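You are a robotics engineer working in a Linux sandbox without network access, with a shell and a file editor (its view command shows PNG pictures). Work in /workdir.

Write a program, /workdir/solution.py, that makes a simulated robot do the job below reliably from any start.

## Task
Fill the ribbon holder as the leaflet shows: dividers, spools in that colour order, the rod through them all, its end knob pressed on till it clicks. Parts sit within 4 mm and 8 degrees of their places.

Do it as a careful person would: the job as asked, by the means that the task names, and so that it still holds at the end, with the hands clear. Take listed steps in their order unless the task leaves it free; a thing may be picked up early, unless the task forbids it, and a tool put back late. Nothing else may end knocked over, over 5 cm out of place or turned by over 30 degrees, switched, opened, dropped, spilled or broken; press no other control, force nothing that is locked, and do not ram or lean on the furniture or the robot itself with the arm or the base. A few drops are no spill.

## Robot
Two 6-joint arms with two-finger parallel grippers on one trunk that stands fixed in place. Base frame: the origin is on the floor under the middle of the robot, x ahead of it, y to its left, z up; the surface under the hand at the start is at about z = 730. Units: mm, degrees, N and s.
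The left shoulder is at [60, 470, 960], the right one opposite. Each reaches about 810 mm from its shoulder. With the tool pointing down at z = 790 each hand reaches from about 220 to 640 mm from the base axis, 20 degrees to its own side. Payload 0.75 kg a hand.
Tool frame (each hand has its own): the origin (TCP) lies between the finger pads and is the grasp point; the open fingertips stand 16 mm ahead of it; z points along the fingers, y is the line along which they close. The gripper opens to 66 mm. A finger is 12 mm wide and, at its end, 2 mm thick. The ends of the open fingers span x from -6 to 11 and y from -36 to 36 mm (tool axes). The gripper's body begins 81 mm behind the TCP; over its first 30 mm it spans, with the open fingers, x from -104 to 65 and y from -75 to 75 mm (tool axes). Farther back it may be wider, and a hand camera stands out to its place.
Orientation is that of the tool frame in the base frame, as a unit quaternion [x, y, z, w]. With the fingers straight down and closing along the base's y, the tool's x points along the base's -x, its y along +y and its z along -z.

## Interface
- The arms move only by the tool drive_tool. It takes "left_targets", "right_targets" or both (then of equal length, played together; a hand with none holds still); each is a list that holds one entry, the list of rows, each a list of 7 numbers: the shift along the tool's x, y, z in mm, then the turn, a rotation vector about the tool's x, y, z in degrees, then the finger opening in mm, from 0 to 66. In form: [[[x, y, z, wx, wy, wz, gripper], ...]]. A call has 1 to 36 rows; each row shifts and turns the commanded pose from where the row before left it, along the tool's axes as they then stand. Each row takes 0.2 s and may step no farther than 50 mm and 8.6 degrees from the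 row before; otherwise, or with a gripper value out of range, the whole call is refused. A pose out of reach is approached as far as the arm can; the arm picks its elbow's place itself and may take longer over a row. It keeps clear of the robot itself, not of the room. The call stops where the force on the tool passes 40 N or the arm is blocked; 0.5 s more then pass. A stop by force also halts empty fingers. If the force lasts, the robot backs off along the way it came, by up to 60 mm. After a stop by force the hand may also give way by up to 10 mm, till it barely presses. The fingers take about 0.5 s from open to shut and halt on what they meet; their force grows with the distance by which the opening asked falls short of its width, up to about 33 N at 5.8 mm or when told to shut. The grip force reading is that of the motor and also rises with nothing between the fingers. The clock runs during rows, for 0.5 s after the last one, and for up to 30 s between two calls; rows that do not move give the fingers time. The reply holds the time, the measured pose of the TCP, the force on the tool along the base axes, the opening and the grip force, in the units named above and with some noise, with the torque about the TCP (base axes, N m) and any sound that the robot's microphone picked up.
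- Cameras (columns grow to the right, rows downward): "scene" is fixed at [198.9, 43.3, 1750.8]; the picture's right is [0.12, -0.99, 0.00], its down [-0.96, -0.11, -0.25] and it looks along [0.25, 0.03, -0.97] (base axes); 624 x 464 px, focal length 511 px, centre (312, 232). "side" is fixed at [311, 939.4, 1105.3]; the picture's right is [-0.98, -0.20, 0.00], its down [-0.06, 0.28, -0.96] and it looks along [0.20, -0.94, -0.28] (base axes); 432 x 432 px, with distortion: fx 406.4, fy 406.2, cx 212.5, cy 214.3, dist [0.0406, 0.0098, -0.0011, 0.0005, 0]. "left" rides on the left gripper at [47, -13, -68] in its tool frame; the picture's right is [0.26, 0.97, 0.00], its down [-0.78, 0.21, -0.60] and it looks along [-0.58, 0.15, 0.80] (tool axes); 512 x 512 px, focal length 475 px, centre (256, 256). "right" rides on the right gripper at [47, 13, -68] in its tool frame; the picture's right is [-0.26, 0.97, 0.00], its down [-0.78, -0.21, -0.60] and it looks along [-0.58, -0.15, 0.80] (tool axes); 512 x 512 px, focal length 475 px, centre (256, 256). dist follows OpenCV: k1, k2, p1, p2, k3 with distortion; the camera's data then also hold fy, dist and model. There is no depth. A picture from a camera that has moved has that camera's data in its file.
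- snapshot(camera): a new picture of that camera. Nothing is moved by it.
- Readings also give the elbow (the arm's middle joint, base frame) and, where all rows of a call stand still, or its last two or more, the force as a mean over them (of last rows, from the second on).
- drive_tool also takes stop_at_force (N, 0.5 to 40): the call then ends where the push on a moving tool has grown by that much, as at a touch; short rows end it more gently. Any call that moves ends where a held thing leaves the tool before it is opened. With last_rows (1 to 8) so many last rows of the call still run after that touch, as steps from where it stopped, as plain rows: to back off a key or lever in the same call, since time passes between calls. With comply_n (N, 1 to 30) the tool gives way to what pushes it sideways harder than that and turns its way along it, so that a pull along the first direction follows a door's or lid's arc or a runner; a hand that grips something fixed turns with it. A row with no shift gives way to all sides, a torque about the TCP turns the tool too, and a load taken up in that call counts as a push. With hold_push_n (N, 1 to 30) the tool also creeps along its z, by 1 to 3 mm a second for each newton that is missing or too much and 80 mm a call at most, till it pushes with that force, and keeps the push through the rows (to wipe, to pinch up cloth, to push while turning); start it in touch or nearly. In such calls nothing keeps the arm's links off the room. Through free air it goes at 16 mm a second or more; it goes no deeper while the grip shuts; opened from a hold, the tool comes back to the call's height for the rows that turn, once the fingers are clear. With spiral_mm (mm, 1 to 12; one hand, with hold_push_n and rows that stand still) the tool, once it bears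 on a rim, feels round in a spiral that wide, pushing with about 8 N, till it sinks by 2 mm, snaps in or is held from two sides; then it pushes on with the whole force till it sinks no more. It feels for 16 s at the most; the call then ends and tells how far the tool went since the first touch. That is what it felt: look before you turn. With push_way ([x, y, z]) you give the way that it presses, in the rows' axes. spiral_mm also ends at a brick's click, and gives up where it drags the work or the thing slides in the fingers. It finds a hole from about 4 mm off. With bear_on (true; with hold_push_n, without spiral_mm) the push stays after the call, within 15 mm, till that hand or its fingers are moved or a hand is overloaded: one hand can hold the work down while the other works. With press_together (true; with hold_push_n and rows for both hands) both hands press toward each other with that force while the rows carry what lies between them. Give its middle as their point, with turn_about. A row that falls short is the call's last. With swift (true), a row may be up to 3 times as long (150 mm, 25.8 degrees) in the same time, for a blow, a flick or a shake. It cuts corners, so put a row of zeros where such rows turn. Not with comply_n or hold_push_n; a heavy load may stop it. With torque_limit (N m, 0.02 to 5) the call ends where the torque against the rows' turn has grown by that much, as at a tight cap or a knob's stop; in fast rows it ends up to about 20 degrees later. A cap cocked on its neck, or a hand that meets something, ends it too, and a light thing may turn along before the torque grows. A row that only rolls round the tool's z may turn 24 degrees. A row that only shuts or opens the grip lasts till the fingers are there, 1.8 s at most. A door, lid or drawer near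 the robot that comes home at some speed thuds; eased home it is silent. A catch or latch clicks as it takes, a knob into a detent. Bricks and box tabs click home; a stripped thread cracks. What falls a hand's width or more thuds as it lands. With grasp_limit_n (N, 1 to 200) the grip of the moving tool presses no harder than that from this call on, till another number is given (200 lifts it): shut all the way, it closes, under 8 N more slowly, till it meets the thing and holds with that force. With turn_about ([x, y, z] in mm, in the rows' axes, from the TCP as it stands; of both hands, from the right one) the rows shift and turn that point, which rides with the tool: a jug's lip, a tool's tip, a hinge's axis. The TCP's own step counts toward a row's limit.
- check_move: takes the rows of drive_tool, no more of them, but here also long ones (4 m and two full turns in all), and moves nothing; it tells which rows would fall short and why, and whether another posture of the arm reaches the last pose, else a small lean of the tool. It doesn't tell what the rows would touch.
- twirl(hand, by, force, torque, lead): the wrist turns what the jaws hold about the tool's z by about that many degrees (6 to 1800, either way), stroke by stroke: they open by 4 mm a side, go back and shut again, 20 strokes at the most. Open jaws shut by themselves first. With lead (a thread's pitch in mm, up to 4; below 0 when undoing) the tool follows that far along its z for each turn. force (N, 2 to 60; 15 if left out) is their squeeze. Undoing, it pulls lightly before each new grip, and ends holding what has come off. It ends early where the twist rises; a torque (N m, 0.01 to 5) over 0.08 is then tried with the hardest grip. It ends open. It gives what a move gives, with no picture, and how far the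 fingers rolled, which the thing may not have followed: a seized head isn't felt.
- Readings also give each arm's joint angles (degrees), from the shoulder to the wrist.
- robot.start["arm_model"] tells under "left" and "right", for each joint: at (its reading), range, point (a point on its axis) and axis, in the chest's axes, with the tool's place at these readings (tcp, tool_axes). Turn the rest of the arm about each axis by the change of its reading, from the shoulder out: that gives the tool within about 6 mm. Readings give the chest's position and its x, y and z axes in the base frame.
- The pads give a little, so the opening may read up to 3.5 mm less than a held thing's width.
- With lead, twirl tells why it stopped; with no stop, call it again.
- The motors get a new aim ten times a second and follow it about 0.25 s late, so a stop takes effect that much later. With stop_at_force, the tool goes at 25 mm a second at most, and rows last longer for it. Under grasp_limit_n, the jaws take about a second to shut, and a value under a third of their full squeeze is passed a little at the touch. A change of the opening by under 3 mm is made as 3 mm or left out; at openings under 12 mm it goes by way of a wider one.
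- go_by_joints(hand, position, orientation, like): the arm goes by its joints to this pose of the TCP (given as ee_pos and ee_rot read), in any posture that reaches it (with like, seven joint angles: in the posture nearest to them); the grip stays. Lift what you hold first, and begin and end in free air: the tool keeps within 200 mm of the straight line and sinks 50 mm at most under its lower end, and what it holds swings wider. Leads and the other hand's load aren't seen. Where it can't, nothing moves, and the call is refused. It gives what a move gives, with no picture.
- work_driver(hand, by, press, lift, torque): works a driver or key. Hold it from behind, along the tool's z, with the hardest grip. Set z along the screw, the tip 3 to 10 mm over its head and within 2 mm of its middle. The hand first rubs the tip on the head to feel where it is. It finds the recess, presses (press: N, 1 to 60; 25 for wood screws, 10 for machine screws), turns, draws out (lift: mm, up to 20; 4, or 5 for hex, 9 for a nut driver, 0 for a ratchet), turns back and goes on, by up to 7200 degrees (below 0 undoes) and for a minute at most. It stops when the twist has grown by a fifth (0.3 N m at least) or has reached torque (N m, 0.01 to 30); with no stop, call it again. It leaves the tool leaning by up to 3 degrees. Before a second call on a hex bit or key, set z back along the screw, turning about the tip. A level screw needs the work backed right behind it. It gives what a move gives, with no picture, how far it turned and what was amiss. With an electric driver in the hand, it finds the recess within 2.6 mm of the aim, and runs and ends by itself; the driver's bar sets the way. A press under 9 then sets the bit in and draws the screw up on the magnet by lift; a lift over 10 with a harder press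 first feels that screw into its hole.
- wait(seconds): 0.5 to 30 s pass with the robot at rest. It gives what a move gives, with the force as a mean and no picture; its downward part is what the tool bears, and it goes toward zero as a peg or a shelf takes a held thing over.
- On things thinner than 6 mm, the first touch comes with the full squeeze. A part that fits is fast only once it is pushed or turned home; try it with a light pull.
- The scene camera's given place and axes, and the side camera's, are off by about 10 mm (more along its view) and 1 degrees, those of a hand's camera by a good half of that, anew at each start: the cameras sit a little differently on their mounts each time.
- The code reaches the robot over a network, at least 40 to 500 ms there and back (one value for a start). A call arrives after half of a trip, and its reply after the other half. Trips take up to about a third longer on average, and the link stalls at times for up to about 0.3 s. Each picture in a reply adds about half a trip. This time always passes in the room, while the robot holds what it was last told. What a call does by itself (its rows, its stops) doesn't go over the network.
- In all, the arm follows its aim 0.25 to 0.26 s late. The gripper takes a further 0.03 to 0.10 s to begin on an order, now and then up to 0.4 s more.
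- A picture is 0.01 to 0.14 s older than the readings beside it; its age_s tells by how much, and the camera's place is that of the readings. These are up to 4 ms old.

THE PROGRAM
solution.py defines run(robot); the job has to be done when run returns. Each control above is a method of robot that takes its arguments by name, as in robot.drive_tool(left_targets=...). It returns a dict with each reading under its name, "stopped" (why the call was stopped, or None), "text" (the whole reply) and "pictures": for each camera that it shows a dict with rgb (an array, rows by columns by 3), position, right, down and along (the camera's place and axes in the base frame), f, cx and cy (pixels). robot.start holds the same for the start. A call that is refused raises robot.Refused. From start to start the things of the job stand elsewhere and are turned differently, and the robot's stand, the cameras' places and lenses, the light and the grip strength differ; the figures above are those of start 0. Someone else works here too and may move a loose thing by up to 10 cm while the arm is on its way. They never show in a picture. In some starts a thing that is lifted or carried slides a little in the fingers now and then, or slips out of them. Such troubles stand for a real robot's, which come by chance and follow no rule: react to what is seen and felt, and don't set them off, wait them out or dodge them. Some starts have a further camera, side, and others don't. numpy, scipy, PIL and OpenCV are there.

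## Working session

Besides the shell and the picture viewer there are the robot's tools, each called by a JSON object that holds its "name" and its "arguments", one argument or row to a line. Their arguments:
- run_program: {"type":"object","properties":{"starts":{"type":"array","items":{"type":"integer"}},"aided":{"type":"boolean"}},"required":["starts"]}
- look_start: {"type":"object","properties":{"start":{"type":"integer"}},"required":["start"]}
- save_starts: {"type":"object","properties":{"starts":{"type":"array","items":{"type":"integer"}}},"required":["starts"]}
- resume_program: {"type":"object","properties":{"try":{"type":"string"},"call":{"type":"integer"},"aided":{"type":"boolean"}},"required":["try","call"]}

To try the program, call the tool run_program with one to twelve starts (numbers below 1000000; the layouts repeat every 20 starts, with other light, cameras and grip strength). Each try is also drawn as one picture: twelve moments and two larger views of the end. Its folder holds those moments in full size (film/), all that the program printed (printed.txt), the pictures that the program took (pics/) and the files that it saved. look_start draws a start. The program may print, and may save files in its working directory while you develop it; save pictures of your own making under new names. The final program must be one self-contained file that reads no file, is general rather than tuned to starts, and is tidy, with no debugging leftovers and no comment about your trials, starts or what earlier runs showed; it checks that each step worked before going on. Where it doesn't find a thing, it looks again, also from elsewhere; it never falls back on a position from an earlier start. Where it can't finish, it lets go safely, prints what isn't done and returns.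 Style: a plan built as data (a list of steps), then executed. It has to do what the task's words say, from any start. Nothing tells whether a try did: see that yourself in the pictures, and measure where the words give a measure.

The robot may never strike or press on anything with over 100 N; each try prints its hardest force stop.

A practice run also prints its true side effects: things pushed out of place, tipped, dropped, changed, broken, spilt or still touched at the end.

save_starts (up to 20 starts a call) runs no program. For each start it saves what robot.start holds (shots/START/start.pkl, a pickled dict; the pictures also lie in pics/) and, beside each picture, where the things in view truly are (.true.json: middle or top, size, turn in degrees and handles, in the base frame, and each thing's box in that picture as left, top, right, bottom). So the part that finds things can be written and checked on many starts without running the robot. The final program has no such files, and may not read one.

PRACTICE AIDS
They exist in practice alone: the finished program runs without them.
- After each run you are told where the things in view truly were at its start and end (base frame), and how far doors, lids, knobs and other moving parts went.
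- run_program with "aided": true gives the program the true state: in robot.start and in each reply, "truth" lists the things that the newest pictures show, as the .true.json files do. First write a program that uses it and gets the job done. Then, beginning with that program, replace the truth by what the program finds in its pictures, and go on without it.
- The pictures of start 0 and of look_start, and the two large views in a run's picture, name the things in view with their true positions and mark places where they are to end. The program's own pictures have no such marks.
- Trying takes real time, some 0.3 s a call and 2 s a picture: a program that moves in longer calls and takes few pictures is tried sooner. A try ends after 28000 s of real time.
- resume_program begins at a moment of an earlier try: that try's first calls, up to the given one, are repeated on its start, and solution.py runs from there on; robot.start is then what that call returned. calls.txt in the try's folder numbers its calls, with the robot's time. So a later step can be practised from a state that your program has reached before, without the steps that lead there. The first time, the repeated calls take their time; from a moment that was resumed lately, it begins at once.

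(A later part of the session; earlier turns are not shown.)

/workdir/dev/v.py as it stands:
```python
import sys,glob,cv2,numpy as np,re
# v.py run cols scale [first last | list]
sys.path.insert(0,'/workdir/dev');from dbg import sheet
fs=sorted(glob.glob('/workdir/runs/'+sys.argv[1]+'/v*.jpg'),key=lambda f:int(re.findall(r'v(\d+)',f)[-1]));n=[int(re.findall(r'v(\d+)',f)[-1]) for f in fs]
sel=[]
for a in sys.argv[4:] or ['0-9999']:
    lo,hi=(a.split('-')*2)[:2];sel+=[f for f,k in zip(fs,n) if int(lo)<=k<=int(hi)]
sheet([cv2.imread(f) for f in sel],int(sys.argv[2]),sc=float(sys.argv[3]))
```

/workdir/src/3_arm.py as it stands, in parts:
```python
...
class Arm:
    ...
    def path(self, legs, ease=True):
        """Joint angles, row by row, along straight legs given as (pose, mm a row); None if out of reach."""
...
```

View /workdir/runs/021_start12/film.png

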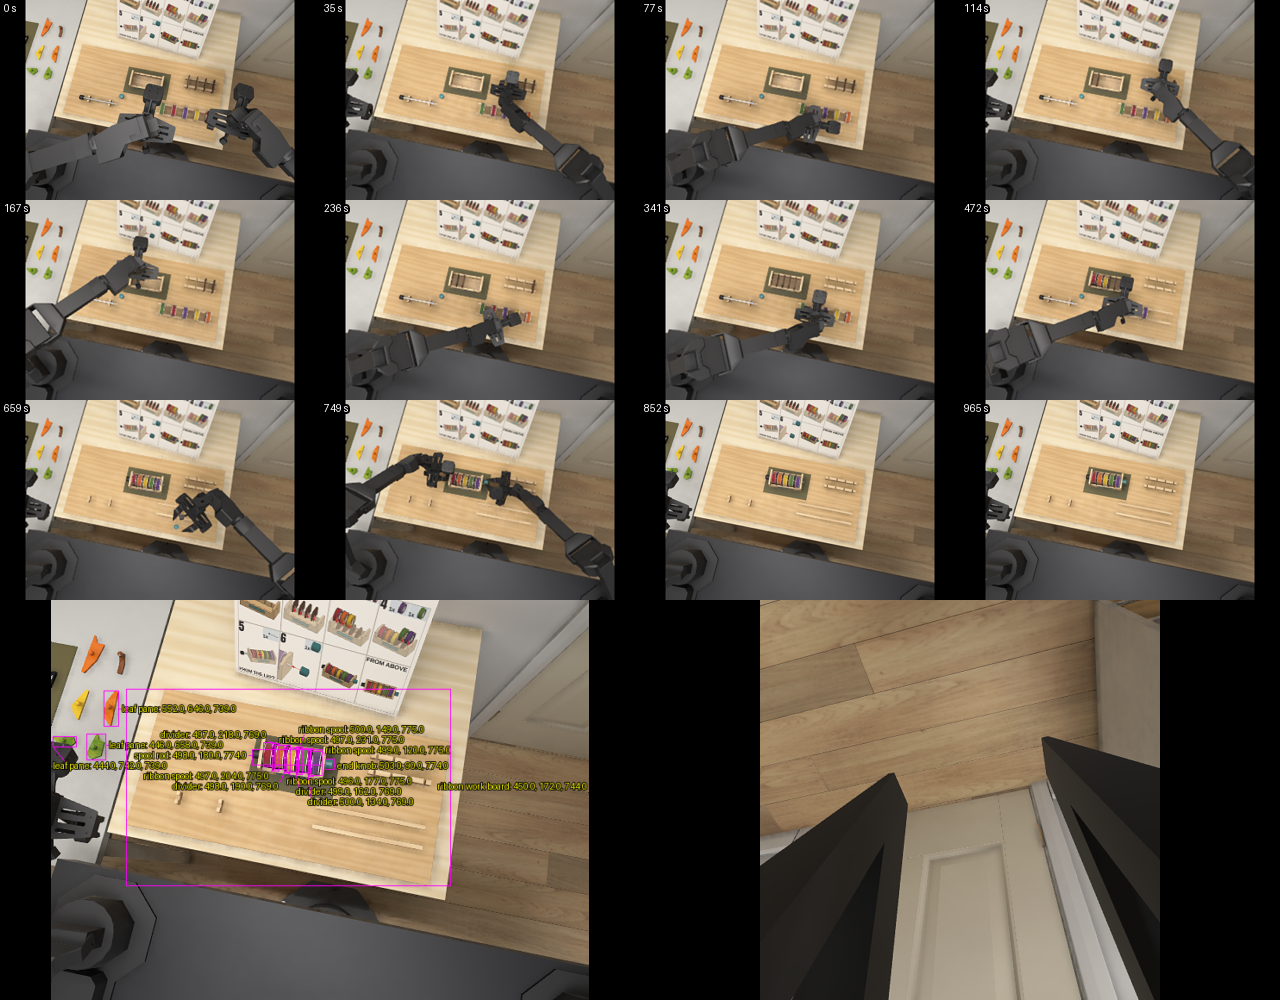

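```bash
cd /workdir; for s in 0 5 10 12; do echo == $s; grep -E "SEATED|TROUBLE|LOCATE|find_holder|PRESS|KNOB|TEXT|eased" runs/021_start$s/dev.txt | cut -c1-210; done
```

```text
== 0
[c53 t84] SEATED divider 1 [-0.  -0.1  1.   0.1  0.3  0.1] holder [ 0.6  0.1  0.8  0.   0.  -0.3]
[c96 t149] SEATED divider 2 [-0.1 -0.4  0.8  0.1  0.6 -0. ] holder [ 0.5 -0.1  0.8  0.   0.  -0.5]
[c140 t217] SEATED divider 3 [-0.2  0.   0.2  0.2 -0.2  0.4] holder [-0.7  0.7  0.8  0.   0.  -0.6]
[c179 t280] SEATED divider 4 [-0.1 -0.2  0.9 -0.1  0.4  0.1] holder [-1.5  0.5  0.8  0.   0.  -0.8]
[c199 t310] SEATED red spool [-2.7  0.4  1.3  0.1  0.  -0.4] holder [-1.5  0.4  0.8  0.   0.  -0.7]
[c239 t375] SEATED orange spool [ 2.1 -0.9  1.2 -0.7 -0.  -0.9] holder [-1.6  0.4  0.8  0.   0.  -0.8]
[c282 t444] SEATED yellow spool [ 2.4  1.1  1.3 -0.7 -0.  -1.2] holder [-1.8  0.4  0.8  0.   0.  -0.9]
[c304 t474] SEATED green spool [ 1.3 -1.5  1.5 -0.  -0.  -0.4] holder [-1.5  0.5  0.8  0.   0.  -0.9]
[c325 t509] SEATED purple spool [-2.9  1.4  1.1  0.1  0.   1.4] holder [-1.4  0.5  0.8  0.   0.  -0.9]
[c380 t574] SEATED rod [-0.1  0.1 -0.6  0.   0.  -0.4]
[c418 t647]   KNOB [0. 0.] out 6.1 [-1.3 -2.8  4.2 -0.2  0.5  0.3] rod [ 0.2 -0.5  0.5  0.1  0.2 -0.1] [-8.1 -8.5  3.8]
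[c419 t648]   PRESS 9  [ 0.2  0.2  0.2  0.1 -0.1  0.2] [ 0.5  0.5  0.5  0.  -0.  -0.1] closed 0.3 [-0.1  8.6 -0.3] [-1.6 -9.7 -1.4]
[c420 t649]   PRESS 12  [ 0.2  0.3  0.4  0.1 -0.1  0.2] [ 0.6  0.8  1.   0.1 -0.1  0. ] closed 0.5 [-1.4 11.1 -0.5] [ 4.7 -7.1 -4.2]
[c421 t651]   PRESS 15  [ 0.   0.3  0.6 -0.   0.   0.2] [ 0.2  0.7  0.9 -0.   0.2 -0.1] closed 0.4 [-3.2 14.1 -2.6] [  1.2 -12.1  -3.2]
[c422 t652]   PRESS 18  [ 0.5  0.1  1.3 -0.2  0.   0.2] [ 1.   1.   1.8  0.1 -0.2  0.1] closed 0.9 [-6.  19.9 -1.2] [  4.4 -14.6  -3.8]
[c423 t654]   PRESS 21  [ 1.   0.1  1.8 -0.2  0.1  0.2] [ 1.7  1.   2.6  0.2 -0.7  0.2] closed 0.9 [-2.1 20.  -2. ] [  6.2 -14.3  -5. ]
[c424 t656]   TEXT stopped in row 4 (left hand): the arm was blocked; the commanded pose is now the measured one ['stops so far: 1', 'stopped in row 4 (left hand): the arm was blocked; the commanded pose is now
[c425 t656]   TEXT None ['stops so far: 1']
[c426 t657]   TEXT None ['stops so far: 1']
[c426 t657]   PRESS 24  [ 1.3  0.3  1.7 -0.1 -0.   0.2] [ 0.9 -0.6  1.   0.1 -0.1  0.1] closed -0.9 [ 2.9  0.  -2.6] [-0.5 -0.4 -1.2]
[c427 t659]   TEXT stopped in row 4 (left hand): the arm was blocked (hand on something outside); the commanded pose is now the measured one ['stops so far: 2', 'stopped in row 4 (left hand): the arm was blocke
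[c428 t660]   TEXT None ['stops so far: 2']
[c429 t660]   TEXT None ['stops so far: 2']
[c429 t660]   PRESS 27  [ 1.3 -0.2  1.3 -0.1 -0.2  0.1] [-1.3 -1.  -0.2  0.2  0.5 -0.3] closed -0.7 [ 2.7 -0.7 -2.6] [-0.3 -0.4 -0.6]
[c430 t662]   TEXT stopped in row 4 (left hand): the arm was blocked; the commanded pose is now the measured one ['stops so far: 3', 'stopped in row 4 (left hand): the arm was blocked; the commanded pose is now
[c431 t663]   TEXT None ['stops so far: 3']
[c432 t664]   TEXT None ['stops so far: 3']
[c432 t664]   PRESS 30  [ 1.   0.1  0.9 -0.1 -0.4 -0.1] [-0.7 -0.2  1.  -0.5  0.3  0. ] closed -0.3 [ 1.8 -0.9 -2.4] [-1.2  0.3 -1.4]
[c433 t665]   TEXT stopped in row 4 (left hand): the arm was blocked (hand on something outside); the commanded pose is now the measured one ['heard: snap', 'stops so far: 4', 'stopped in row 4 (left hand): the
[c434 t666]   TEXT None ['stops so far: 4']
[c435 t667]   TEXT None ['stops so far: 4']
[c435 t667]   PRESS 33 snap [-0.8 -0.8  0.5  0.   0.5  0.7] [ 0.3  0.8  3.3  0.6 -0.3  0.2] closed 1.6 [-0.4 -1.1 -3. ] [-1.9 -2.2 -0.4]
[c436 t668]   TEXT None ['stops so far: 4']
[c436 t668]   eased [ 0.1 -1.   0.3 -0.1  0.2  0.5] [ 0.4  0.7  2.9  0.4 -0.   0. ]
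[c437 t669]   TEXT None ['stops so far: 4']
[c438 t670]   TEXT None ['stops so far: 4']
[c439 t671]   TEXT None ['stops so far: 4']
[c440 t672]   TEXT None ['stops so far: 4']
[c441 t673]   TEXT None ['stops so far: 4']
[c442 t675]   TEXT None ['stops so far: 4']
[c443 t675] SEATED knob [-0.2  0.2  1.1 -0.4 -0.  -0. ] 45 0.7256283 holder [-1.5  0.1  0.8  0.   0.   1. ]
[c444 t680]   TEXT None ['stops so far: 4']
[c445 t681]   TEXT None ['stops so far: 4']
[c446 t682]   TEXT None ['stops so far: 4']
[c447 t689]   TEXT None ['stops so far: 4']
[c448 t690]   TEXT None ['stops so far: 4']
[c449 t690]   TEXT None ['stops so far: 4']
== 5
[c55 t91] SEATED divider 1 [-0.1 -0.3  1.   0.1  0.3 -0. ] holder [-0.2  0.1  0.8  0.   0.   0.2]
[c92 t158] SEATED divider 2 [-0.1 -0.4  0.4  0.1  0.2  0.1] holder [-0.2  0.4  0.8  0.   0.   0.2]
[c133 t228] SEATED divider 3 [-0.  -0.2  0.5 -0.   0.1  0.1] holder [-1.8  0.6  0.8  0.   0.  -0.3]
[c174 t300] SEATED divider 4 [-0.2 -0.1  1.  -0.   0.4  0.2] holder [-1.9  2.1  0.8  0.   0.   0.2]
[c195 t332] SEATED red spool [-0.7 -0.1  1.5  0.  -0.   0.3] holder [-1.9  2.   0.8  0.   0.   0.3]
[c234 t403] SEATED orange spool [ 0.2 -1.2  1.2 -0.9  0.  -0.7] holder [-1.9  1.9  0.8  0.   0.   0.2]
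[c274 t476] SEATED yellow spool [-3.4 -1.2  1.7 -0.1  0.  -0.2] holder [-2.1  2.   0.8  0.   0.   0.2]
[c294 t507] SEATED green spool [-2.5  1.2  0.7 -0.2  0.  -0.1] holder [-1.9  2.1  0.8  0.   0.   0.2]
[c314 t540] SEATED purple spool [-4.2  0.4  1.3  0.  -0.  -0. ] holder [-1.8  2.2  0.8  0.   0.   0.2]
[c371 t617] SEATED rod [-0.2  0.2 -0.8  0.   0.   0.1]
[c401 t682]   KNOB [0. 0.] out 7.0 [ 0.  -1.9  4.5 -0.3  0.1  0.2] rod [ 0.9  0.6  0.7 -0.  -0.1  0.6] [-7.1 -7.8  4. ]
[c402 t683]   PRESS 9  [-0.2  0.2  0.3  0.   0.2  0.1] [ 0.1  0.4  0.4 -0.1 -0.2  0.1] closed 0.2 [-2.3  8.5 -0.6] [ 4.9 -4.2 -5. ]
[c403 t685]   PRESS 12  [0.2 0.5 0.5 0.  0.  0.2] [ 0.3  0.5  1.1  0.2 -0.4  0.2] closed 0.0 [ 1.8 10.9 -3.2] [ 4.2 -7.9 -4.3]
[c404 t686]   PRESS 15  [ 0.2  0.4  0.7 -0.1 -0.   0.2] [ 0.5  0.5  1.1  0.  -0.  -0.3] closed 0.1 [-0.7 13.  -2.1] [  0.9 -12.8  -3.7]
[c405 t688]   PRESS 18  [ 0.5  0.3  1.1  0.1 -0.1  0.2] [-0.3  0.4  1.5  0.1  0.   0.1] closed 0.1 [-4.4 19.9 -2.3] [  1.7 -16.5  -3.7]
[c406 t689]   PRESS 21  [ 1.4  0.2  1.3 -0.1 -0.6 -0.5] [-0.2  0.3  1.8 -0.   0.   0.1] closed 0.2 [-1.2 19.6 -0.8] [ -2.  -20.3  -4. ]
[c407 t691]   PRESS 24  [ 1.5 -0.   1.6 -0.1 -0.6 -0.4] [ 0.1  0.6  2.4 -0.   0.2  0. ] closed 0.7 [-3.3 24.3 -1.1] [ -0.8 -23.8  -3.1]
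[c408 t693]   TEXT stopped in row 4 (left hand): the arm was blocked (hand on something outside); the commanded pose is now the measured one ['heard: snap', 'stops so far: 1', 'stopped in row 4 (left hand): the
[c409 t694]   TEXT None ['stops so far: 1']
[c410 t695]   TEXT None ['stops so far: 1']
[c410 t695]   PRESS 27 snap [ 1.1 -1.   1.3 -0.   0.   0.2] [ 1.2  2.7  3.7  0.3 -1.   0.3] closed 3.7 [-1.7  0.4 -2. ] [ 1.7  0.2 -2.2]
[c411 t696]   TEXT None ['stops so far: 1']
[c411 t696]   eased [ 1.3 -0.6  1.5 -0.1 -0.1  0. ] [ 0.7  2.6  3.8  0.1 -0.7  0.3]
[c412 t697]   TEXT None ['stops so far: 1']
[c413 t698]   TEXT None ['stops so far: 1']
[c414 t700]   TEXT None ['stops so far: 1']
[c415 t700]   TEXT None ['stops so far: 1']
[c416 t702]   TEXT None ['stops so far: 1']
[c417 t703]   TEXT None ['stops so far: 1']
[c418 t703] SEATED knob [-0.2  0.3  1.3 -0.4  0.1  0. ] 59 0.86440676 holder [ 3.2  1.1  0.8  0.   0.  -0.6]
[c419 t710]   TEXT None ['stops so far: 1']
[c420 t711]   TEXT None ['stops so far: 1']
[c421 t712]   TEXT None ['stops so far: 1']
[c422 t718]   TEXT None ['stops so far: 1']
[c423 t719]   TEXT None ['stops so far: 1']
[c424 t720]   TEXT None ['stops so far: 1']
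== 10
[c32 t58] SEATED divider 1 [ 0.  -0.   0.  -0.1 -0.4  0.1] holder [ 0.3  0.3  0.8  0.   0.  -0.2]
[c52 t92] SEATED divider 2 [ 0.1 -0.2 -0.3  0.  -0.5 -0.4] holder [ 0.2  0.4  0.8  0.   0.  -0.3]
[c72 t126] SEATED divider 3 [-0.1 -0.  -0.1 -0.3 -0.1 -0.5] holder [ 0.2 -0.2  0.8  0.   0.  -0.4]
[c91 t158] SEATED divider 4 [ 0.   0.3  0.8 -0.3  0.2 -0.3] holder [ 0.2 -0.1  0.8  0.   0.  -0.6]
[c110 t191] SEATED red spool [ 2.4 -0.2  0.6  0.1  0.   0.2] holder [ 0.3 -0.4  0.8  0.   0.  -0.6]
[c131 t228] SEATED orange spool [2.4 0.3 1.2 0.1 0.  0.8] holder [ 0.2 -0.4  0.8  0.   0.  -0.6]
[c152 t263] SEATED yellow spool [-3.  -1.4  0.6  0.1  0.   0.4] holder [ 0.  -0.2  0.8  0.   0.  -0.6]
[c176 t299] SEATED green spool [-1.6  0.4  0.9 -0.1 -0.  -0.1] holder [ 0.1 -0.2  0.8  0.   0.  -0.7]
[c185 t314]   TEXT stopped in row 6 (right hand): the held thing left the tool; the commanded pose is now the measured one ['stopped in row 6 (right hand): the held thing left the tool; the commanded pose is no
[c186 t315] TROUBLE lay the purple spool in its bay the purple spool slipped out of the fingers
[c189 t320] find_holder [-0.3  1.4  0.8  0.   0.  -0.9] 0.7108434
[c191 t326] LOCATE purple spool [-109.9 -194.2   15. ] [-110.7 -193.    26.8    0.     0.   178.8] 131 0.92 0.0
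[c210 t364] SEATED purple spool [-0.1 -0.4  1.  -0.  -0.   0.4] holder [ 0.2 -0.2  0.8  0.   0.  -0.7]
[c272 t448] SEATED rod [ 0.3  0.1 -0.7  0.2  0.  -0.1]
[c301 t511]   KNOB [0. 0.] out 14.8 [-0.1 -7.5 11.7 -1.1  0.2 -0. ] rod [ 2.5  0.4  0.6 -0.  -0.1  1. ] [-4.9 -7.2  4.3]
[c308 t520]   KNOB [-0.2 -0.2] out 10.4 [-0.4 -6.7 11.  -0.9 -0.   0.3] rod [ 0.3  0.9 -0.   0.1 -0.2  0.4] [-5.9 -7.2  3.7]
[c315 t529]   KNOB [0.5 0. ] out 10.1 [-0.6 -6.8 11.  -0.8  0.1  0.4] rod [-0.2  1.   0.1  0.2 -0.2  0.7] [-5.3 -7.5  4.7]
[c322 t538]   KNOB [-0.6  0.5] out 2.4 [ 0.4 -0.6  3.7 -0.4  0.1  0.4] rod [-0.5 -0.1  0.   0.3 -0.1  0.7] [-4.  -4.2  3.1]
[c323 t539]   PRESS 9  [ 0.1 -0.4  0.5 -0.2  0.1  0.2] [ 0.5  0.2  0.1  0.   0.1 -0.1] closed 0.6 [ 2.5  6.9 -3.2] [ 2.  -6.8 -3.8]
[c324 t541]   PRESS 12  [-0.1 -0.4  0.5  0.1 -0.   0.3] [ 0.8  0.4  0.4  0.  -0.4 -0. ] closed 0.8 [ 2.8  8.4 -2.8] [  1.4 -10.4  -3.2]
[c325 t542]   PRESS 15  [-0.  -0.9  1.  -0.  -0.2  0. ] [ 0.3  0.3  0.5 -0.1  0.1 -0. ] closed 1.2 [ 2.7 11.9 -2.7] [  2.3 -12.4  -3.8]
[c326 t544]   PRESS 18  [ 0.2 -1.2  1.5 -0.2 -0.2 -0.3] [0.3 0.6 1.1 0.1 0.1 0. ] closed 1.8 [ 1.2 16.7 -3.5] [ -1.2 -18.5  -3.2]
[c327 t546]   TEXT None ['heard: snap']
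[c327 t546]   PRESS 21 snap [ 0.6 -1.4  2.3 -0.3 -0.3 -0. ] [ 1.2  0.7  1.7  0.2 -0.4  0.1] closed 2.1 [-1.9 20.8 -2.3] [  2.9 -18.6  -3.5]
[c328 t547]   eased [ 0.5 -2.6  2.5 -0.3 -0.2  0. ] [ 1.5  0.3  1.4  0.1 -0.1 -0. ]
[c335 t555] SEATED knob [-0.3 -0.5  0.8  0.2  0.3  0. ] 62 0.87621146 holder [ 6.6  1.5  0.8  0.   0.  -1. ]
== 12
[c56 t103] SEATED divider 1 [-0.1 -0.1  0.5  0.  -0.2  0. ] holder [-0.7  0.6  0.8  0.   0.   0.4]
[c99 t183] SEATED divider 2 [-0.   0.1  0.2 -0.1 -0.3  0.1] holder [-2.4  1.6  0.8  0.   0.   0.5]
[c141 t261] SEATED divider 3 [0.1 0.1 0.6 0.1 0.2 0.1] holder [-1.9  1.7  0.8  0.   0.   0.8]
[c182 t337] SEATED divider 4 [-0.1  0.3 -0.2  0.1 -0.6 -0. ] holder [-2.2  1.7  0.8  0.   0.   0.7]
[c202 t367] SEATED red spool [ 2.4  0.2  1.   0.1 -0.  -0.7] holder [-2.3  1.5  0.8  0.   0.   0.6]
[c242 t434] SEATED orange spool [ 1.2 -0.3  1.4  0.1 -0.  -0.7] holder [-2.3  1.6  0.8  0.   0.   0.7]
[c262 t467] SEATED yellow spool [-4.6  0.9  1.7  0.1 -0.   0.1] holder [-2.4  1.6  0.8  0.   0.   0.6]
[c287 t500] SEATED green spool [-1.1  1.4  1.4 -0.3  0.  -0.6] holder [-2.2  1.7  0.8  0.   0.   0.5]
[c307 t531] SEATED purple spool [-4.3 -0.8  1.2 -1.6  0.  -1.3] holder [-2.2  1.7  0.8  0.   0.   0.6]
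[c373 t611] SEATED rod [-0.5  1.1 -0.5  0.  -0.  -0.2]
[c402 t664] TROUBLE press the knob on till it clicks the knob is not where it was expected
[c406 t673] find_holder [-3.   2.1  0.8  0.   0.   1.4] 0.85173196
[c408 t679] LOCATE knob [-178.2 -172.9   15. ] [-178.2 -173.6   -1.9    0.7    2.4  -29.9] 38 0.97 1.5
[c437 t740]   KNOB [0. 0.] out 13.2 [-4.7 -8.2  9.6 -0.5  0.5  0.2] rod [ 2.   1.3  0.9 -0.1 -0.4  0.8] [-5.7 -9.6  4.9]
[c444 t748]   KNOB [-0.2 -0.2] out 12.8 [-5.8 -8.5 11.1 -0.8  0.5  0.2] rod [ 1.   0.4  0.5  0.2 -0.2 -0. ] [ -7.1 -11.3   6.2]
[c451 t756]   KNOB [0.5 0. ] out 10.9 [-4.9 -7.3  9.7 -0.5  0.4  0.2] rod [-0.4  1.5 -1.   0.1 -0.   0.3] [ -6.9 -11.8   5.9]
[c458 t765]   KNOB [-0.6  0.5] out 9.6 [-4.2 -6.7  9.2 -0.5  0.2  0.4] rod [ 1.3  1.9 -0.7  0.3  0.1 -0. ] [ -8.  -10.5   5.4]
[c465 t773]   KNOB [ 0.2 -1.1] out 8.8 [-6.1 -4.3  7.8 -0.3  0.4  0.1] rod [ 1.4  2.8  0.3  0.4 -0.1  0.3] [-7.1 -9.7  4.7]
[c472 t780]   KNOB [0.7 1.2] out 8.4 [-3.5 -6.8  8.9 -0.7  0.4  0.4] rod [-0.5  1.1 -0.1  0.2 -0.   0.1] [ -8.1 -10.2   5.8]
[c479 t788]   KNOB [-1.6 -0.4] out 8.2 [-3.2 -5.6  8.2 -0.5  0.1  0.2] rod [ 1.2  0.9 -0.1 -0.  -0.1  0.1] [ -7.  -10.9   6.1]
[c486 t796]   KNOB [ 1.7 -0.9] out 8.5 [-4.5 -7.2  8.3 -0.4 -0.  -0.1] rod [ 1.4  0.7 -0.2  0.1 -0.1 -0.6] [ -6.8 -10.3   5. ]
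[c493 t804]   KNOB [-0.7  2. ] out 0.7 [ 0.6 -1.2  2.2  0.1 -0.1  0. ] rod [-1.  -0.7  0.3  0.1 -0.1  0.5] [-7.7 -7.4  4.3]
[c494 t806]   PRESS 9  [-0.7 -1.6  0.1 -0.1  0.1 -0. ] [-0.3  0.3  0.1 -0.1  0.2  0. ] closed 1.9 [-2.3  8.5 -3.2] [-1.2 -9.4 -1.4]
[c495 t807]   PRESS 12  [-0.2 -1.3  0.4  0.1  0.1  0.1] [ 0.5  0.5  1.3 -0.1  0.   0.1] closed 1.8 [-5.5 10.9 -2.8] [ -2.2 -15.2  -1.6]
[c496 t809]   PRESS 15  [ 0.4 -0.8  1.  -0.   0.   0.2] [ 1.5  1.   3.   0.2 -0.5  0.2] closed 1.7 [-5.8 14.9 -2.2] [  1.3 -13.9  -2.4]
[c497 t810]   PRESS 18  [ 0.9 -0.4  1.2  0.  -0.1  0.2] [ 2.   1.3  4.5  0.6 -0.5 -0. ] closed 1.6 [-5.3 17.3 -0.7] [  3.7 -13.3  -3. ]
[c498 t812]   PRESS 21  [ 0.7 -0.8  1.9 -0.1 -0.1 -0.1] [ 2.   0.7  3.6  0.4 -0.3 -0.1] closed 1.5 [-6.1 19.  -1.5] [  4.1 -15.5  -3.6]
[c499 t813]   TEXT stopped in row 3 (right hand): the arm was blocked; the commanded pose is now the measured one ['stops so far: 1', 'stopped in row 3 (right hand): the arm was blocked; the commanded pose is n
[c500 t814]   TEXT None ['stops so far: 1']
[c501 t814]   TEXT None ['stops so far: 1']
[c501 t814]   PRESS 24  [ 1.2 -1.6  1.9 -0.1 -0.4 -0.4] [ 1.1  0.8  2.7  0.2  0.2 -0.2] closed 2.4 [ 3.8 -0.9 -2.1] [-0.5  0.7 -2.6]
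[c502 t816]   TEXT stopped in row 4 (right hand): the arm was blocked; the commanded pose is now the measured one ['stops so far: 2', 'stopped in row 4 (right hand): the arm was blocked; the commanded pose is n
[c503 t817]   TEXT None ['stops so far: 2']
[c504 t818]   TEXT None ['stops so far: 2']
[c504 t818]   PRESS 27  [ 0.9 -1.7  1.8 -0.1 -0.3 -0. ] [ 1.4  0.7  3.   0.1 -0.5  0.2] closed 2.4 [ 1.3  0.6 -2.6] [ 3.9  3.7 -5. ]
[c505 t820]   TEXT stopped in row 4 (right hand): the arm was blocked; the commanded pose is now the measured one ['stops so far: 3', 'stopped in row 4 (right hand): the arm was blocked; the commanded pose is n
[c506 t820]   TEXT None ['stops so far: 3']
[c507 t821]   TEXT None ['stops so far: 3']
[c507 t821]   PRESS 30  [ 1.3 -2.   1.5 -0.1 -0.5 -0.4] [-1.1  0.  -0.2  0.1  0.2  0.1] closed 2.2 [ 0.8  0.2 -1. ] [ 2.   2.9 -3.5]
[c508 t823]   TEXT stopped in row 4 (right hand): the arm was blocked; the commanded pose is now the measured one ['stops so far: 4', 'stopped in row 4 (right hand): the arm was blocked; the commanded pose is n
[c509 t824]   TEXT None ['stops so far: 4']
[c510 t824]   TEXT None ['stops so far: 4']
[c510 t824]   PRESS 33  [ 0.5 -2.2  1.7 -0.1 -0.4 -0.6] [-2.2 -0.1 -1.   0.1  0.6 -0.1] closed 2.3 [ 1.8 -0.2 -1.1] [ 1.7  2.1 -2. ]
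[c511 t826]   TEXT stopped in row 4 (right hand): the arm was blocked; the commanded pose is now the measured one ['stops so far: 5', 'stopped in row 4 (right hand): the arm was blocked; the commanded pose is n
[c512 t827]   TEXT None ['stops so far: 5']
[c513 t828]   TEXT None ['stops so far: 5']
[c513 t828]   PRESS 36  [ 0.5 -1.3  1.1  0.1 -0.3 -0.2] [-1.5  0.3 -0.2 -0.3  0.3  0.2] closed 1.7 [ 1.1 -0.3 -1.2] [-2.9 -2.3 -0.6]
[c514 t829]   TEXT None ['stops so far: 5']
[c514 t829]   eased [ 0.4 -1.6  1.4  0.  -0.2 -0.1] [-1.6  1.   1.2 -0.  -0.2  0.3]
[c515 t832]   TEXT None ['stops so far: 5']
[c516 t833]   TEXT None ['stops so far: 5']
[c517 t834]   TEXT None ['stops so far: 5']
[c518 t835]   TEXT None ['stops so far: 5']
[c518 t835] TROUBLE press the knob on till it clicks the knob did not click
[c519 t842]   TEXT None ['stops so far: 5']
[c520 t842]   TEXT None ['stops so far: 5']
[c521 t843]   TEXT None ['stops so far: 5']
[c522 t850]   TEXT None ['stops so far: 5']
[c523 t851]   TEXT None ['stops so far: 5']
[c524 t852]   TEXT None ['stops so far: 5']
[c525 t852] find_holder [7.1 5.3 0.8 0.  0.  2.7] 0.86262053
[c526 t860]   TEXT None ['stops so far: 5']
[c527 t863]   TEXT None ['stops so far: 5']
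[c529 t865]   TEXT None ['stops so far: 5']
[c530 t866]   TEXT None ['stops so far: 5']
[c531 t867]   TEXT None ['stops so far: 5']
[c532 t868]   TEXT None ['stops so far: 5']
[c533 t869]   TEXT None ['stops so far: 5']
[c534 t871]   TEXT None ['stops so far: 5']
[c536 t875]   TEXT None ['stops so far: 5']
[c538 t877]   TEXT None ['stops so far: 5']
[c540 t878]   TEXT None ['stops so far: 5']
[c541 t880]   TEXT None ['stops so far: 5']
[c542 t882]   TEXT None ['stops so far: 5']
[c543 t890]   TEXT None ['stops so far: 5']
[c544 t895]   TEXT None ['stops so far: 5']
[c545 t898]   TEXT None ['stops so far: 5']
[c547 t900]   TEXT None ['stops so far: 5']
[c548 t905]   TEXT None ['stops so far: 5']
[c549 t908]   TEXT None ['stops so far: 5']
[c551 t911]   TEXT None ['stops so far: 5']
[c553 t912]   TEXT None ['stops so far: 5']
[c554 t913]   TEXT None ['stops so far: 5']
[c555 t914]   TEXT None ['stops so far: 5']
[c557 t916]   TEXT None ['stops so far: 5']
[c559 t918]   TEXT None ['stops so far: 5']
[c561 t920]   TEXT None ['stops so far: 5']
[c561 t920]   KNOB [0. 0.] out 4.4 [-0.9 -1.3  4.2 -0.  -0.3  0. ] rod [ 0.6 -2.4 -1.   0.1  0.2 -0.3] [-7.1 -8.8  5.2]
[c562 t922]   TEXT None ['stops so far: 5']
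[c562 t922]   PRESS 9  [-0.1  0.7  0.1 -0.   0.2 -0. ] [ 0.3  0.6  0.6  0.2 -0.4 -0.1] closed -0.2 [-0.1  8.2 -2.5] [ 9.   0.3 -7.1]
[c563 t923]   TEXT None ['stops so far: 5']
[c563 t923]   PRESS 12  [ 0.3  0.4  0.3  0.  -0.3 -0.4] [-0.6 -0.   0.6  0.1  0.4  0.1] closed -0.4 [-0.4 11.2 -1.7] [  1.4 -10.8  -3.3]
[c564 t925]   TEXT None ['stops so far: 5']
[c564 t925]   PRESS 15  [ 0.3  0.6  0.4 -0.   0.   0.2] [ 1.   0.   2.1  0.  -0.3  0.2] closed -0.6 [-1.8 14.7 -1.9] [  5.5 -10.7  -3.5]
[c565 t926]   TEXT None ['stops so far: 5']
[c565 t926]   PRESS 18  [ 1.   0.6  0.6  0.  -0.3  0.2] [ 2.1  0.1  3.2  0.3 -0.3  0. ] closed -0.6 [-0.1 16.6 -2.8] [  6.1 -11.4  -5. ]
[c566 t927]   TEXT None ['stops so far: 5']
[c566 t927]   PRESS 21  [ 0.5  0.3  1.  -0.1 -0.   0.3] [ 2.2 -0.1  3.1  0.2 -0.2 -0.2] closed -0.5 [ 0.7 19.6 -2.2] [  9.8 -12.1  -6.3]
[c567 t929]   TEXT stopped in row 3 (right hand): the arm was blocked; the commanded pose is now the measured one ['stops so far: 6', 'stopped in row 3 (right hand): the arm was blocked; the commanded pose is n
[c568 t929]   TEXT None ['stops so far: 6']
[c569 t930]   TEXT None ['stops so far: 6']
[c569 t930]   PRESS 24  [ 0.5 -0.3  0.9 -0.1  0.1 -0. ] [ 1.2 -0.1  2.   0.1  0.4 -0.2] closed 0.1 [ 1.3  0.7 -0.1] [-2.9 -2.3 -1.4]
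[c570 t932]   TEXT stopped in row 4 (right hand): the arm was blocked; the commanded pose is now the measured one ['stops so far: 7', 'stopped in row 4 (right hand): the arm was blocked; the commanded pose is n
[c571 t933]   TEXT None ['stops so far: 7']
[c572 t934]   TEXT None ['stops so far: 7']
[c572 t934]   PRESS 27  [ 1.2  0.1  1.1 -0.2 -0.2 -0. ] [ 1.6  0.6  3.2  0.2 -0.6  0.3] closed 0.5 [ 2.3 -1.  -0.3] [-1.4 -1.8 -0.5]
[c573 t935]   TEXT stopped in row 4 (right hand): the arm was blocked; the commanded pose is now the measured one ['stops so far: 8', 'stopped in row 4 (right hand): the arm was blocked; the commanded pose is n
[c574 t936]   TEXT None ['stops so far: 8']
[c575 t937]   TEXT None ['stops so far: 8']
[c575 t937]   PRESS 30  [ 1.6 -0.   1.6 -0.1 -0.3 -0.4] [ 0.5  0.2  2.2  0.2 -0.4 -0.1] closed 0.3 [ 2.2  0.1 -0.5] [ 1.   1.5 -3. ]
[c576 t938]   TEXT stopped in row 4 (right hand): the arm was blocked; the commanded pose is now the measured one ['heard: snap', 'stops so far: 9', 'stopped in row 4 (right hand): the arm was blocked; the comm
[c577 t939]   TEXT None ['stops so far: 9']
[c578 t940]   TEXT None ['stops so far: 9']
[c578 t940]   PRESS 33 snap [ 0.8 -1.6  1.3 -0.2 -0.5 -0.4] [-1.7  0.6  0.6  0.3  0.9 -0.6] closed 2.3 [ 2.2 -0.1 -0.6] [ 0.1 -0.7 -1.5]
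[c579 t942]   TEXT None ['stops so far: 9']
[c579 t942]   eased [ 0.4 -0.8  1.1 -0.1 -0.1 -0.1] [-1.3  1.4  2.1  0.2  0.  -0. ]
[c580 t942]   TEXT None ['stops so far: 9']
[c581 t943]   TEXT None ['stops so far: 9']
[c582 t945]   TEXT None ['stops so far: 9']
[c583 t946]   TEXT None ['stops so far: 9']
[c584 t947]   TEXT None ['stops so far: 9']
[c585 t948]   TEXT None ['stops so far: 9']
[c586 t948] SEATED knob [-0.7 -0.3  0.2 -0.4 -0.5  0. ] 55 0.7818182 holder [7.4 4.3 0.8 0.  0.  3. ]
[c587 t955]   TEXT None ['stops so far: 9']
[c588 t956]   TEXT None ['stops so far: 9']
[c589 t956]   TEXT None ['stops so far: 9']
[c590 t964]   TEXT None ['stops so far: 9']
[c591 t964]   TEXT None ['stops so far: 9']
[c592 t965]   TEXT None ['stops so far: 9']
```

```bash
cd /workdir; sed -n 420,440p runs/021_start0/calls.txt | cut -c1-400; grep -l -E "press_together|hold_push_n" dev/*.py; grep -n -E "press_together|hold_push_n" dev/*.py | cut -c1-260; grep -E "c4(0[0-9]|1[0-8]) " runs/021_start0/dev.txt | cut -c1-230
```

```text
420 649.4 s drive_tool
421 650.7 s drive_tool
422 652.1 s drive_tool
423 653.6 s drive_tool
424 655.5 s drive_tool
425 656.3 s go_by_joints
426 657.1 s go_by_joints
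427 658.8 s drive_tool
428 659.6 s go_by_joints
429 660.4 s go_by_joints
430 662.1 s drive_tool
431 662.9 s go_by_joints
432 663.6 s go_by_joints
433 665.3 s drive_tool
434 666.0 s go_by_joints
435 666.8 s go_by_joints
436 668.2 s drive_tool
437 669.0 s drive_tool
438 669.8 s drive_tool
439 671.4 s drive_tool
440 672.1 s drive_tool
dev/e7.py
dev/e7.py:14:            L.drive([L.command] * 2, hold_push_n=3, spiral_mm=3, push_way=(L.tool[:3, :3].T @ [0, 0, -1]).tolist())
[c403 t624]   look r n305 sup0.84 dtool [ 2.7 -4.6 -2.6  0.1  0.3 -0.5] board:216/0.87 holder:80/0.80 HELD 38/0.92 [-0.1  0.  -0.2  1.9  1.4  0.1]
[c407 t634]   look l n1183 sup0.74 dtool [-0.9 -0.6  0.1 -0.2 -0.1 -0.1] board:278/0.83 holder:207/0.83 d1:20/0.51 d2:21/0.76 d3:13/0.54 red:199/0.49 orange:76/0.84 yellow:121/0.88 green:87/0.83 purple:89/0.56 rod:64/0.67 
[c409 t637]   look l n1121 sup0.76 dtool [-0.5 -0.9  0.  -0.1  0.1  0. ] board:155/0.85 holder:217/0.89 d1:17/0.53 d3:13/0.54 red:241/0.61 orange:67/0.94 yellow:126/0.86 green:92/0.80 purple:91/0.63 rod:90/0.58 
[c409 t637]   miss [-0.9 -0.6 -1.3  0.3 -0.4  0.2]
[c411 t640]   gap 20.4 32.7 [ 0.4 -0.2  0.4  0.1  0.2  0.1]
[c411 t640] CHECKPOINT both
[c413 t641]   look r n371 sup0.91 dtool [ 0.3  2.8  0.   0.3 -0.1  0.2] board:242/0.90 holder:91/0.92 purple:38/0.92 HELD 38/0.89 [-0.2  0.2 -0.4 -1.2 -1.3 -0.1]
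[c415 t643]   look r n384 sup0.91 dtool [-0.5  0.8 -0.   0.1  0.1  0. ] board:246/0.89 holder:98/0.97 purple:40/0.88 HELD 39/0.85 [ 0.   0.  -0.1 -0.2 -0.1 -0. ]
[c417 t644]   look r n362 sup0.89 dtool [-0.3  1.   0.3 -0.   0.   0.1] board:221/0.88 holder:99/0.93 purple:42/0.86 HELD 38/0.89 [ 0.1 -0.  -0.1  0.5  0.1  0. ]
[c417 t644]   before [-0.4  1.  14.9 -0.4 -0.   0.3] rod [-1.3 -2.5 -0.2 -0.   0.2 -0.7]
[c418 t647]   KNOB [0. 0.] out 6.1 [-1.3 -2.8  4.2 -0.2  0.5  0.3] rod [ 0.2 -0.5  0.5  0.1  0.2 -0.1] [-8.1 -8.5  3.8]
[c418 t647] CHECKPOINT touch
```

```bash
cd /workdir; grep -E "^\[c(39[5-9]|40[0-9]|42[5-9]|43[0-9]|44[0-4]|48[6-9]|49[0-3]) " runs/021_start12/dev.txt | cut -c1-230; python3 dev/v.py 021_start12 4 0.62 396-402 428-436 490-492
```

```text
[c395 t647]   look l n708 sup0.96 dtool [-0.4  1.   0.1  0.1  0.1  0. ] board:649/0.97 knob:59/0.81 
[c395 t647]   stands [-0.8  0.7  0.   0.   0.  -0. ]
[c395 t647] route knob right width 22 open 50 ease 67 tool [-175.3 -177.2   18.3   12.2   33.5  -38.8] grip [ 5.4  0.  18.3  0.  35.   0. ] spot None
[c400 t662]   look r n236 sup0.88 dtool [ 0.7  1.6  3.3  0.1  1.  -0.1] board:189/0.91 knob:47/0.74 
[c402 t664]   look r n216 sup0.76 dtool [-0.9  0.3  0.1 -0.3 -0.1  0. ] board:149/0.89 knob:67/0.48 
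[c402 t664] TROUBLE press the knob on till it clicks the knob is not where it was expected
[c406 t673] find_holder [-3.   2.1  0.8  0.   0.   1.4] 0.85173196
[c408 t679]   look l n644 sup0.98 dtool [ 0.2  1.9  0.6 -0.2  0.2 -0.1] board:644/0.98 
[c408 t679] LOCATE knob [-178.2 -172.9   15. ] [-178.2 -173.6   -1.9    0.7    2.4  -29.9] 38 0.97 1.5
[c408 t679] route knob right width 22 open 50 ease 70 tool [-174.  -178.1   16.2   15.5   35.2  -48.4] grip [ 5.4  0.  18.3  0.  35.   0. ] spot None
[c426 t728]   look l n1114 sup0.77 dtool [ 1.3  1.4 -0.8  0.3  0.   0.1] board:258/0.89 holder:180/0.90 d1:14/0.71 d2:15/0.80 d3:18/0.69 d4:11/0.45 red:152/0.85 orange:115/0.80 yellow:113/0.62 green:116/0.50 purple:62/0.69 rod:60/
[c428 t731]   look l n1036 sup0.78 dtool [-0.   0.  -0.1  0.  -0.1 -0. ] board:155/0.87 holder:182/0.91 d1:15/0.80 d2:13/0.62 red:184/0.96 orange:121/0.85 yellow:112/0.55 green:116/0.45 purple:51/0.82 rod:81/0.63 
[c428 t731]   miss [ 0.4  0.5 -1.1 -0.2 -0.1  0.3]
[c430 t733]   gap 20.4 32.6 [-0.8  0.5 -0.5  0.2  0.1  0.1]
[c430 t733] CHECKPOINT both
[c432 t734]   look r n285 sup0.97 dtool [ 1.3  2.4  0.1 -0.  -0.1  0. ] board:146/1.00 holder:97/0.94 purple:35/0.94 HELD 41/0.88 [-0.1  0.   0.  -0.  -0.1 -0. ]
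[c434 t736]   look r n283 sup0.96 dtool [0.7 1.  0.1 0.  0.1 0.1] board:132/1.00 holder:106/0.92 purple:38/0.95 HELD 41/0.88 [-0.   0.   0.1  0.   0.1 -0. ]
[c436 t738]   look r n270 sup0.95 dtool [0.8 0.9 0.2 0.1 0.  0.3] board:111/1.00 holder:115/0.90 purple:37/0.97 HELD 41/0.90 [-0.   0.  -0.1 -0.  -0.2 -0. ]
[c436 t738]   before [ 0.6 -2.7 15.2  0.3 -0.7  0.1] rod [-0.9 -2.4  0.1  0.2 -0.2  0.3]
[c437 t740]   KNOB [0. 0.] out 13.2 [-4.7 -8.2  9.6 -0.5  0.5  0.2] rod [ 2.   1.3  0.9 -0.1 -0.4  0.8] [-5.7 -9.6  4.9]
[c439 t742]   look r n257 sup0.97 dtool [-0.1  1.3  0.  -0.   0.   0.1] board:99/1.00 holder:116/0.97 purple:42/0.90 HELD 41/0.90 [ 0. -0. -0.  0.  0.  0.]
[c441 t744]   look r n242 sup0.97 dtool [1.1 0.7 0.6 0.1 0.1 0.2] board:99/1.00 holder:109/0.94 purple:27/0.96 HELD 41/0.90 [-0.   0.   0.1  0.   0.1 -0. ]
[c443 t746]   look r n266 sup0.96 dtool [1.  0.7 0.1 0.1 0.1 0.1] board:109/0.99 holder:112/0.93 purple:40/0.95 HELD 41/0.88 [ 0. -0. -0.  0.  0.  0.]
[c443 t746]   before [-0.  -2.3 16.2 -0.1 -0.1 -0.1] rod [-0.2 -1.4  0.7 -0.   0.   0. ]
[c444 t748]   KNOB [-0.2 -0.2] out 12.8 [-5.8 -8.5 11.1 -0.8  0.5  0.2] rod [ 1.   0.4  0.5  0.2 -0.2 -0. ] [ -7.1 -11.3   6.2]
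[c486 t796]   KNOB [ 1.7 -0.9] out 8.5 [-4.5 -7.2  8.3 -0.4 -0.  -0.1] rod [ 1.4  0.7 -0.2  0.1 -0.1 -0.6] [ -6.8 -10.3   5. ]
[c488 t798]   look r n212 sup0.90 dtool [ 0.6  1.   0.2 -0.   0.  -0.1] board:73/1.00 holder:104/0.81 purple:35/0.94 HELD 41/0.93 [-0.   0.   0.  -0.1 -0.  -0. ]
[c490 t800]   look r n221 sup0.96 dtool [1.  1.  0.3 0.1 0.1 0.2] board:79/0.99 holder:110/0.93 purple:23/1.00 HELD 41/0.93 [-0.1 -0.   0.1  0.1  0.   0. ]
[c492 t802]   look r n266 sup0.97 dtool [ 0.4  1.   0.2  0.   0.2 -0. ] board:110/1.00 holder:115/0.94 purple:34/0.97 HELD 41/0.90 [ 0.1 -0.  -0.1  0.  -0.   0. ]
[c492 t802]   before [-1.2  2.3 17.   0.3  0.  -0.6] rod [-1.2  0.9 -0.3  0.1  0.2  0.3]
[c493 t804]   KNOB [-0.7  2. ] out 0.7 [ 0.6 -1.2  2.2  0.1 -0.1  0. ] rod [-1.  -0.7  0.3  0.1 -0.1  0.5] [-7.7 -7.4  4.3]
[c493 t804] CHECKPOINT touch
```

View /workdir/tmp/a.png

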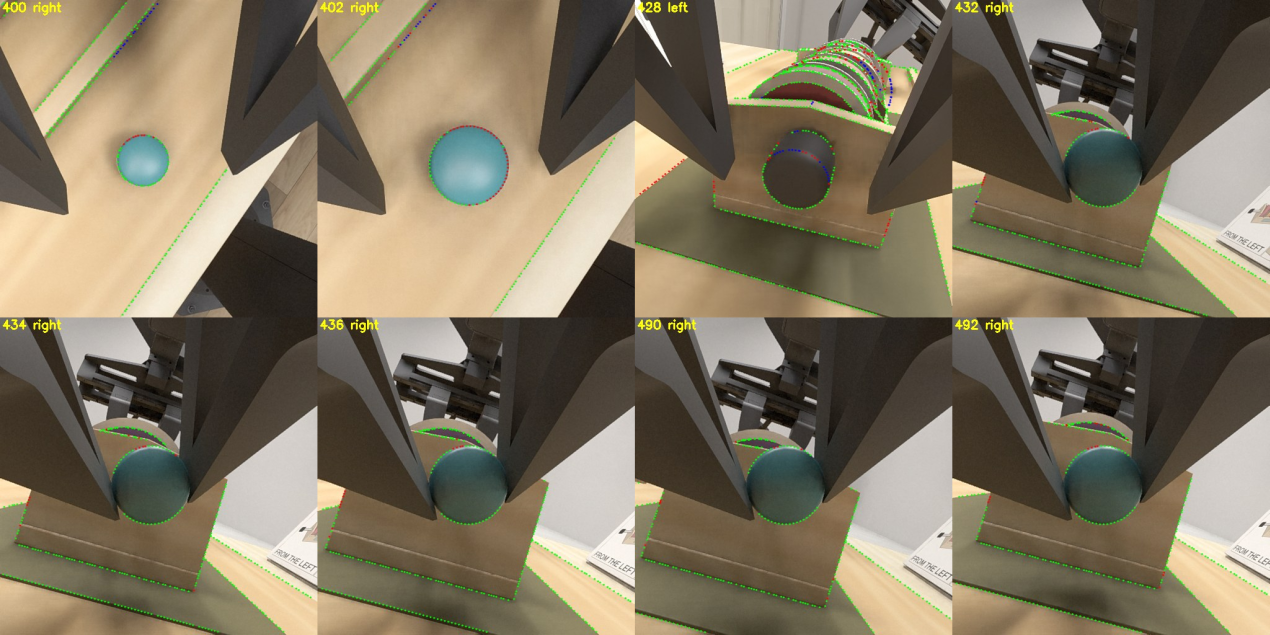

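```bash
cd /workdir; cat > dev/jl.py <<'EOF'
import sys;sys.path.insert(0,'/workdir/dev');from dbg import *
D=np.loadtxt('/workdir/runs/%s/joints.txt'%sys.argv[1]);side=int(sys.argv[2]);lo,hi=map(int,sys.argv[3:5])
D=D[D[:,1]==side];prev=None
for r in D:
    c,q,F,J=r[2:8],r[8:14],r[14:17],r[20:].reshape(6,6)
    load=-J[2];sag=np.r_[0, 0.194 * load[1] - 0.11 * load[2], 0.09 * load[2], 0.12 * load[3], 0, 0];fr=np.r_[0.15, 0.07 + 0.085 * load[1], 0.34, 0.09, 0.12, 0.08]
    if prev is not None and lo<=r[0]<=hi: print(int(r[0]),'dq',(q-prev).round(2),'(c-q+sag)/fr',((c-q+sag)/fr).round(1),'F',F.round(0))
    prev=q
    if lo<=r[0]<=hi: last=(q,J,fr,sag)
print(last[0]);print(last[1][:3]);print(last[2],last[3])
EOF
python3 dev/jl.py 021_start12 0 420 493
```

```text
420 dq [  -6.29   -2.77   -1.09   36.2   -34.54 -205.06] (c-q+sag)/fr [-0.8  1.   1.   4.3  0.2 -3. ] F [-0. -0.  1.]
421 dq [  0.03  11.98  -0.7   23.05  -0.02 -25.38] (c-q+sag)/fr [ 1.1  0.9 -0.2  3.7  3.1 -6.3] F [-6. -5.  5.]
423 dq [ 2.34  4.66 -5.97 -3.93 -2.91  5.59] (c-q+sag)/fr [ 1.7  0.9 -0.1  2.2 -1.5 -1.7] F [-3. -5.  2.]
433 dq [ 0.61  0.86 -1.97 -2.17 -0.67  2.72] (c-q+sag)/fr [ 2.2  0.9 -0.7 -1.3 -2.9  4.1] F [-6. -6.  3.]
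435 dq [ 0.41  0.47 -1.36 -1.68 -0.36  2.11] (c-q+sag)/fr [ 2.   1.  -0.3  3.2 -2.9 -1.4] F [-6. -8.  4.]
437 dq [ 0.33  1.79 -3.84 -5.17 -1.47  6.12] (c-q+sag)/fr [ 7.8  1.  -0.7  3.  -1.9  1.5] F [ -6. -10.   5.]
440 dq [-0.67 -1.57  2.76  3.07  1.55 -4.14] (c-q+sag)/fr [-1.6 -0.7  1.3 -1.5  4.9 -0.2] F [ 8.  8. -7.]
442 dq [ 0.22  0.73 -0.99 -1.33 -0.    1.62] (c-q+sag)/fr [ 1.9  1.1 -1.   1.  -1.4 -1.6] F [-6. -8.  4.]
444 dq [ 0.11  2.12 -4.28 -4.99 -0.86  5.79] (c-q+sag)/fr [ 8.5  1.  -1.3 -3.6 -1.3  7.4] F [ -7. -11.   6.]
447 dq [-0.73 -2.35  4.41  5.54  1.52 -6.89] (c-q+sag)/fr [-0.3 -1.   2.4 -2.4  2.5  2.5] F [ 8.  8. -7.]
449 dq [ 0.45  0.63 -1.02 -2.04 -0.42  2.45] (c-q+sag)/fr [ 2.3  1.  -0.4  5.6 -2.3 -5.1] F [-6. -7.  5.]
451 dq [ 0.31  1.97 -3.95 -4.08 -0.71  4.91] (c-q+sag)/fr [ 7.3  1.  -1.5 -2.9 -2.1  8.2] F [ -7. -12.   6.]
454 dq [-0.7  -2.75  4.87  4.69  1.19 -6.07] (c-q+sag)/fr [ -0.3  -1.    3.2  10.9   1.3 -10.8] F [ 8.  9. -7.]
456 dq [ 0.48  1.03 -1.37 -0.81 -0.42  1.23] (c-q+sag)/fr [ 2.2  0.7  1.2  6.9 -3.7 -2.9] F [-6. -7.  5.]
458 dq [ 0.27  1.78 -3.55 -3.63 -0.71  4.39] (c-q+sag)/fr [  7.4   0.9  -1.1 -11.8  -2.8  19.9] F [ -8. -10.   5.]
461 dq [-0.85 -1.94  3.36  2.92  1.58 -4.13] (c-q+sag)/fr [ -1.   -1.1   4.1  12.9   1.3 -14.5] F [ 8.  8. -8.]
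463 dq [ 0.59  0.66 -0.04  0.38 -0.86  0.14] (c-q+sag)/fr [ 1.   0.9  0.6  1.1 -1.  -0.7] F [-5. -5.  4.]
465 dq [ 0.23  2.06 -4.74 -6.12 -0.18  6.74] (c-q+sag)/fr [ 5.9  0.8 -0.4  1.  -2.2  2.2] F [ -7. -10.   5.]
468 dq [-0.95 -2.17  3.08  3.23  1.13 -4.16] (c-q+sag)/fr [-1.5 -0.8  2.4  1.1  4.5 -3.9] F [ 8.  9. -8.]
470 dq [ 0.28  1.04 -1.22 -1.15 -0.07  1.12] (c-q+sag)/fr [ 1.5  0.8 -0.1 -5.4  0.5  7.9] F [-7. -7.  5.]
472 dq [ 0.28  1.51 -3.22 -3.53 -0.33  4.32] (c-q+sag)/fr [  5.8   1.1  -2.7 -15.1   1.7  21.3] F [ -8. -10.   6.]
475 dq [-0.87 -2.19  4.13  4.5   1.48 -5.76] (c-q+sag)/fr [-0.8 -1.1  3.4  1.1  1.7 -2.9] F [ 8.  9. -7.]
477 dq [ 0.67 -0.04  0.07  0.24 -0.93  0.1 ] (c-q+sag)/fr [ 1.   0.6  1.8  2.3 -2.  -1.3] F [4. 3. 0.]
479 dq [ 0.23  2.37 -4.32 -4.7  -0.58  5.63] (c-q+sag)/fr [ 6.9  0.9 -0.3 -5.1 -3.3  9.1] F [ -7. -11.   6.]
482 dq [-1.72 -0.57  0.44 -1.1   3.88 -1.49] (c-q+sag)/fr [-1.2 -0.9  2.9  5.1  2.2 -7.8] F [ 8.  8. -8.]
484 dq [ 0.27  0.92 -1.06 -0.09 -0.05  0.25] (c-q+sag)/fr [ 1.5  0.8  0.1 -2.4  1.   5.4] F [-8. -7.  4.]
486 dq [ 0.78  1.12 -2.51 -2.82 -1.71  4.93] (c-q+sag)/fr [ 6.9  0.9 -0.4 -1.5 -5.9  3. ] F [ -7. -10.   5.]
489 dq [-0.44 -3.53  6.38  6.31 -0.05 -7.95] (c-q+sag)/fr [-2.  -0.8  1.5 -1.   5.1  1.3] F [ 9. 10. -8.]
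491 dq [ 0.41  0.68 -0.18 -0.59 -0.49  1.4 ] (c-q+sag)/fr [ 1.4  0.7  0.8  2.2 -2.3 -0.3] F [-6. -6.  4.]
493 dq [ 1.04  2.15 -5.14 -5.17 -0.53  6.2 ] (c-q+sag)/fr [ 2.1  0.6  0.8  2.4 -3.5 -1.4] F [-8. -7.  4.]
[  45.76   64.81   54.31   74.69   26.25 -132.23]
[[ -9.84  -2.19  -3.09   0.22  -3.38   0.  ]
 [  7.51  -2.24  -3.17   0.8    0.85   0.  ]
 [  0.   -12.29  -7.11   1.3    0.03   0.  ]]
[0.15 1.11 0.34 0.09 0.12 0.08] [ 0.    1.6   0.64 -0.16  0.    0.  ]
```

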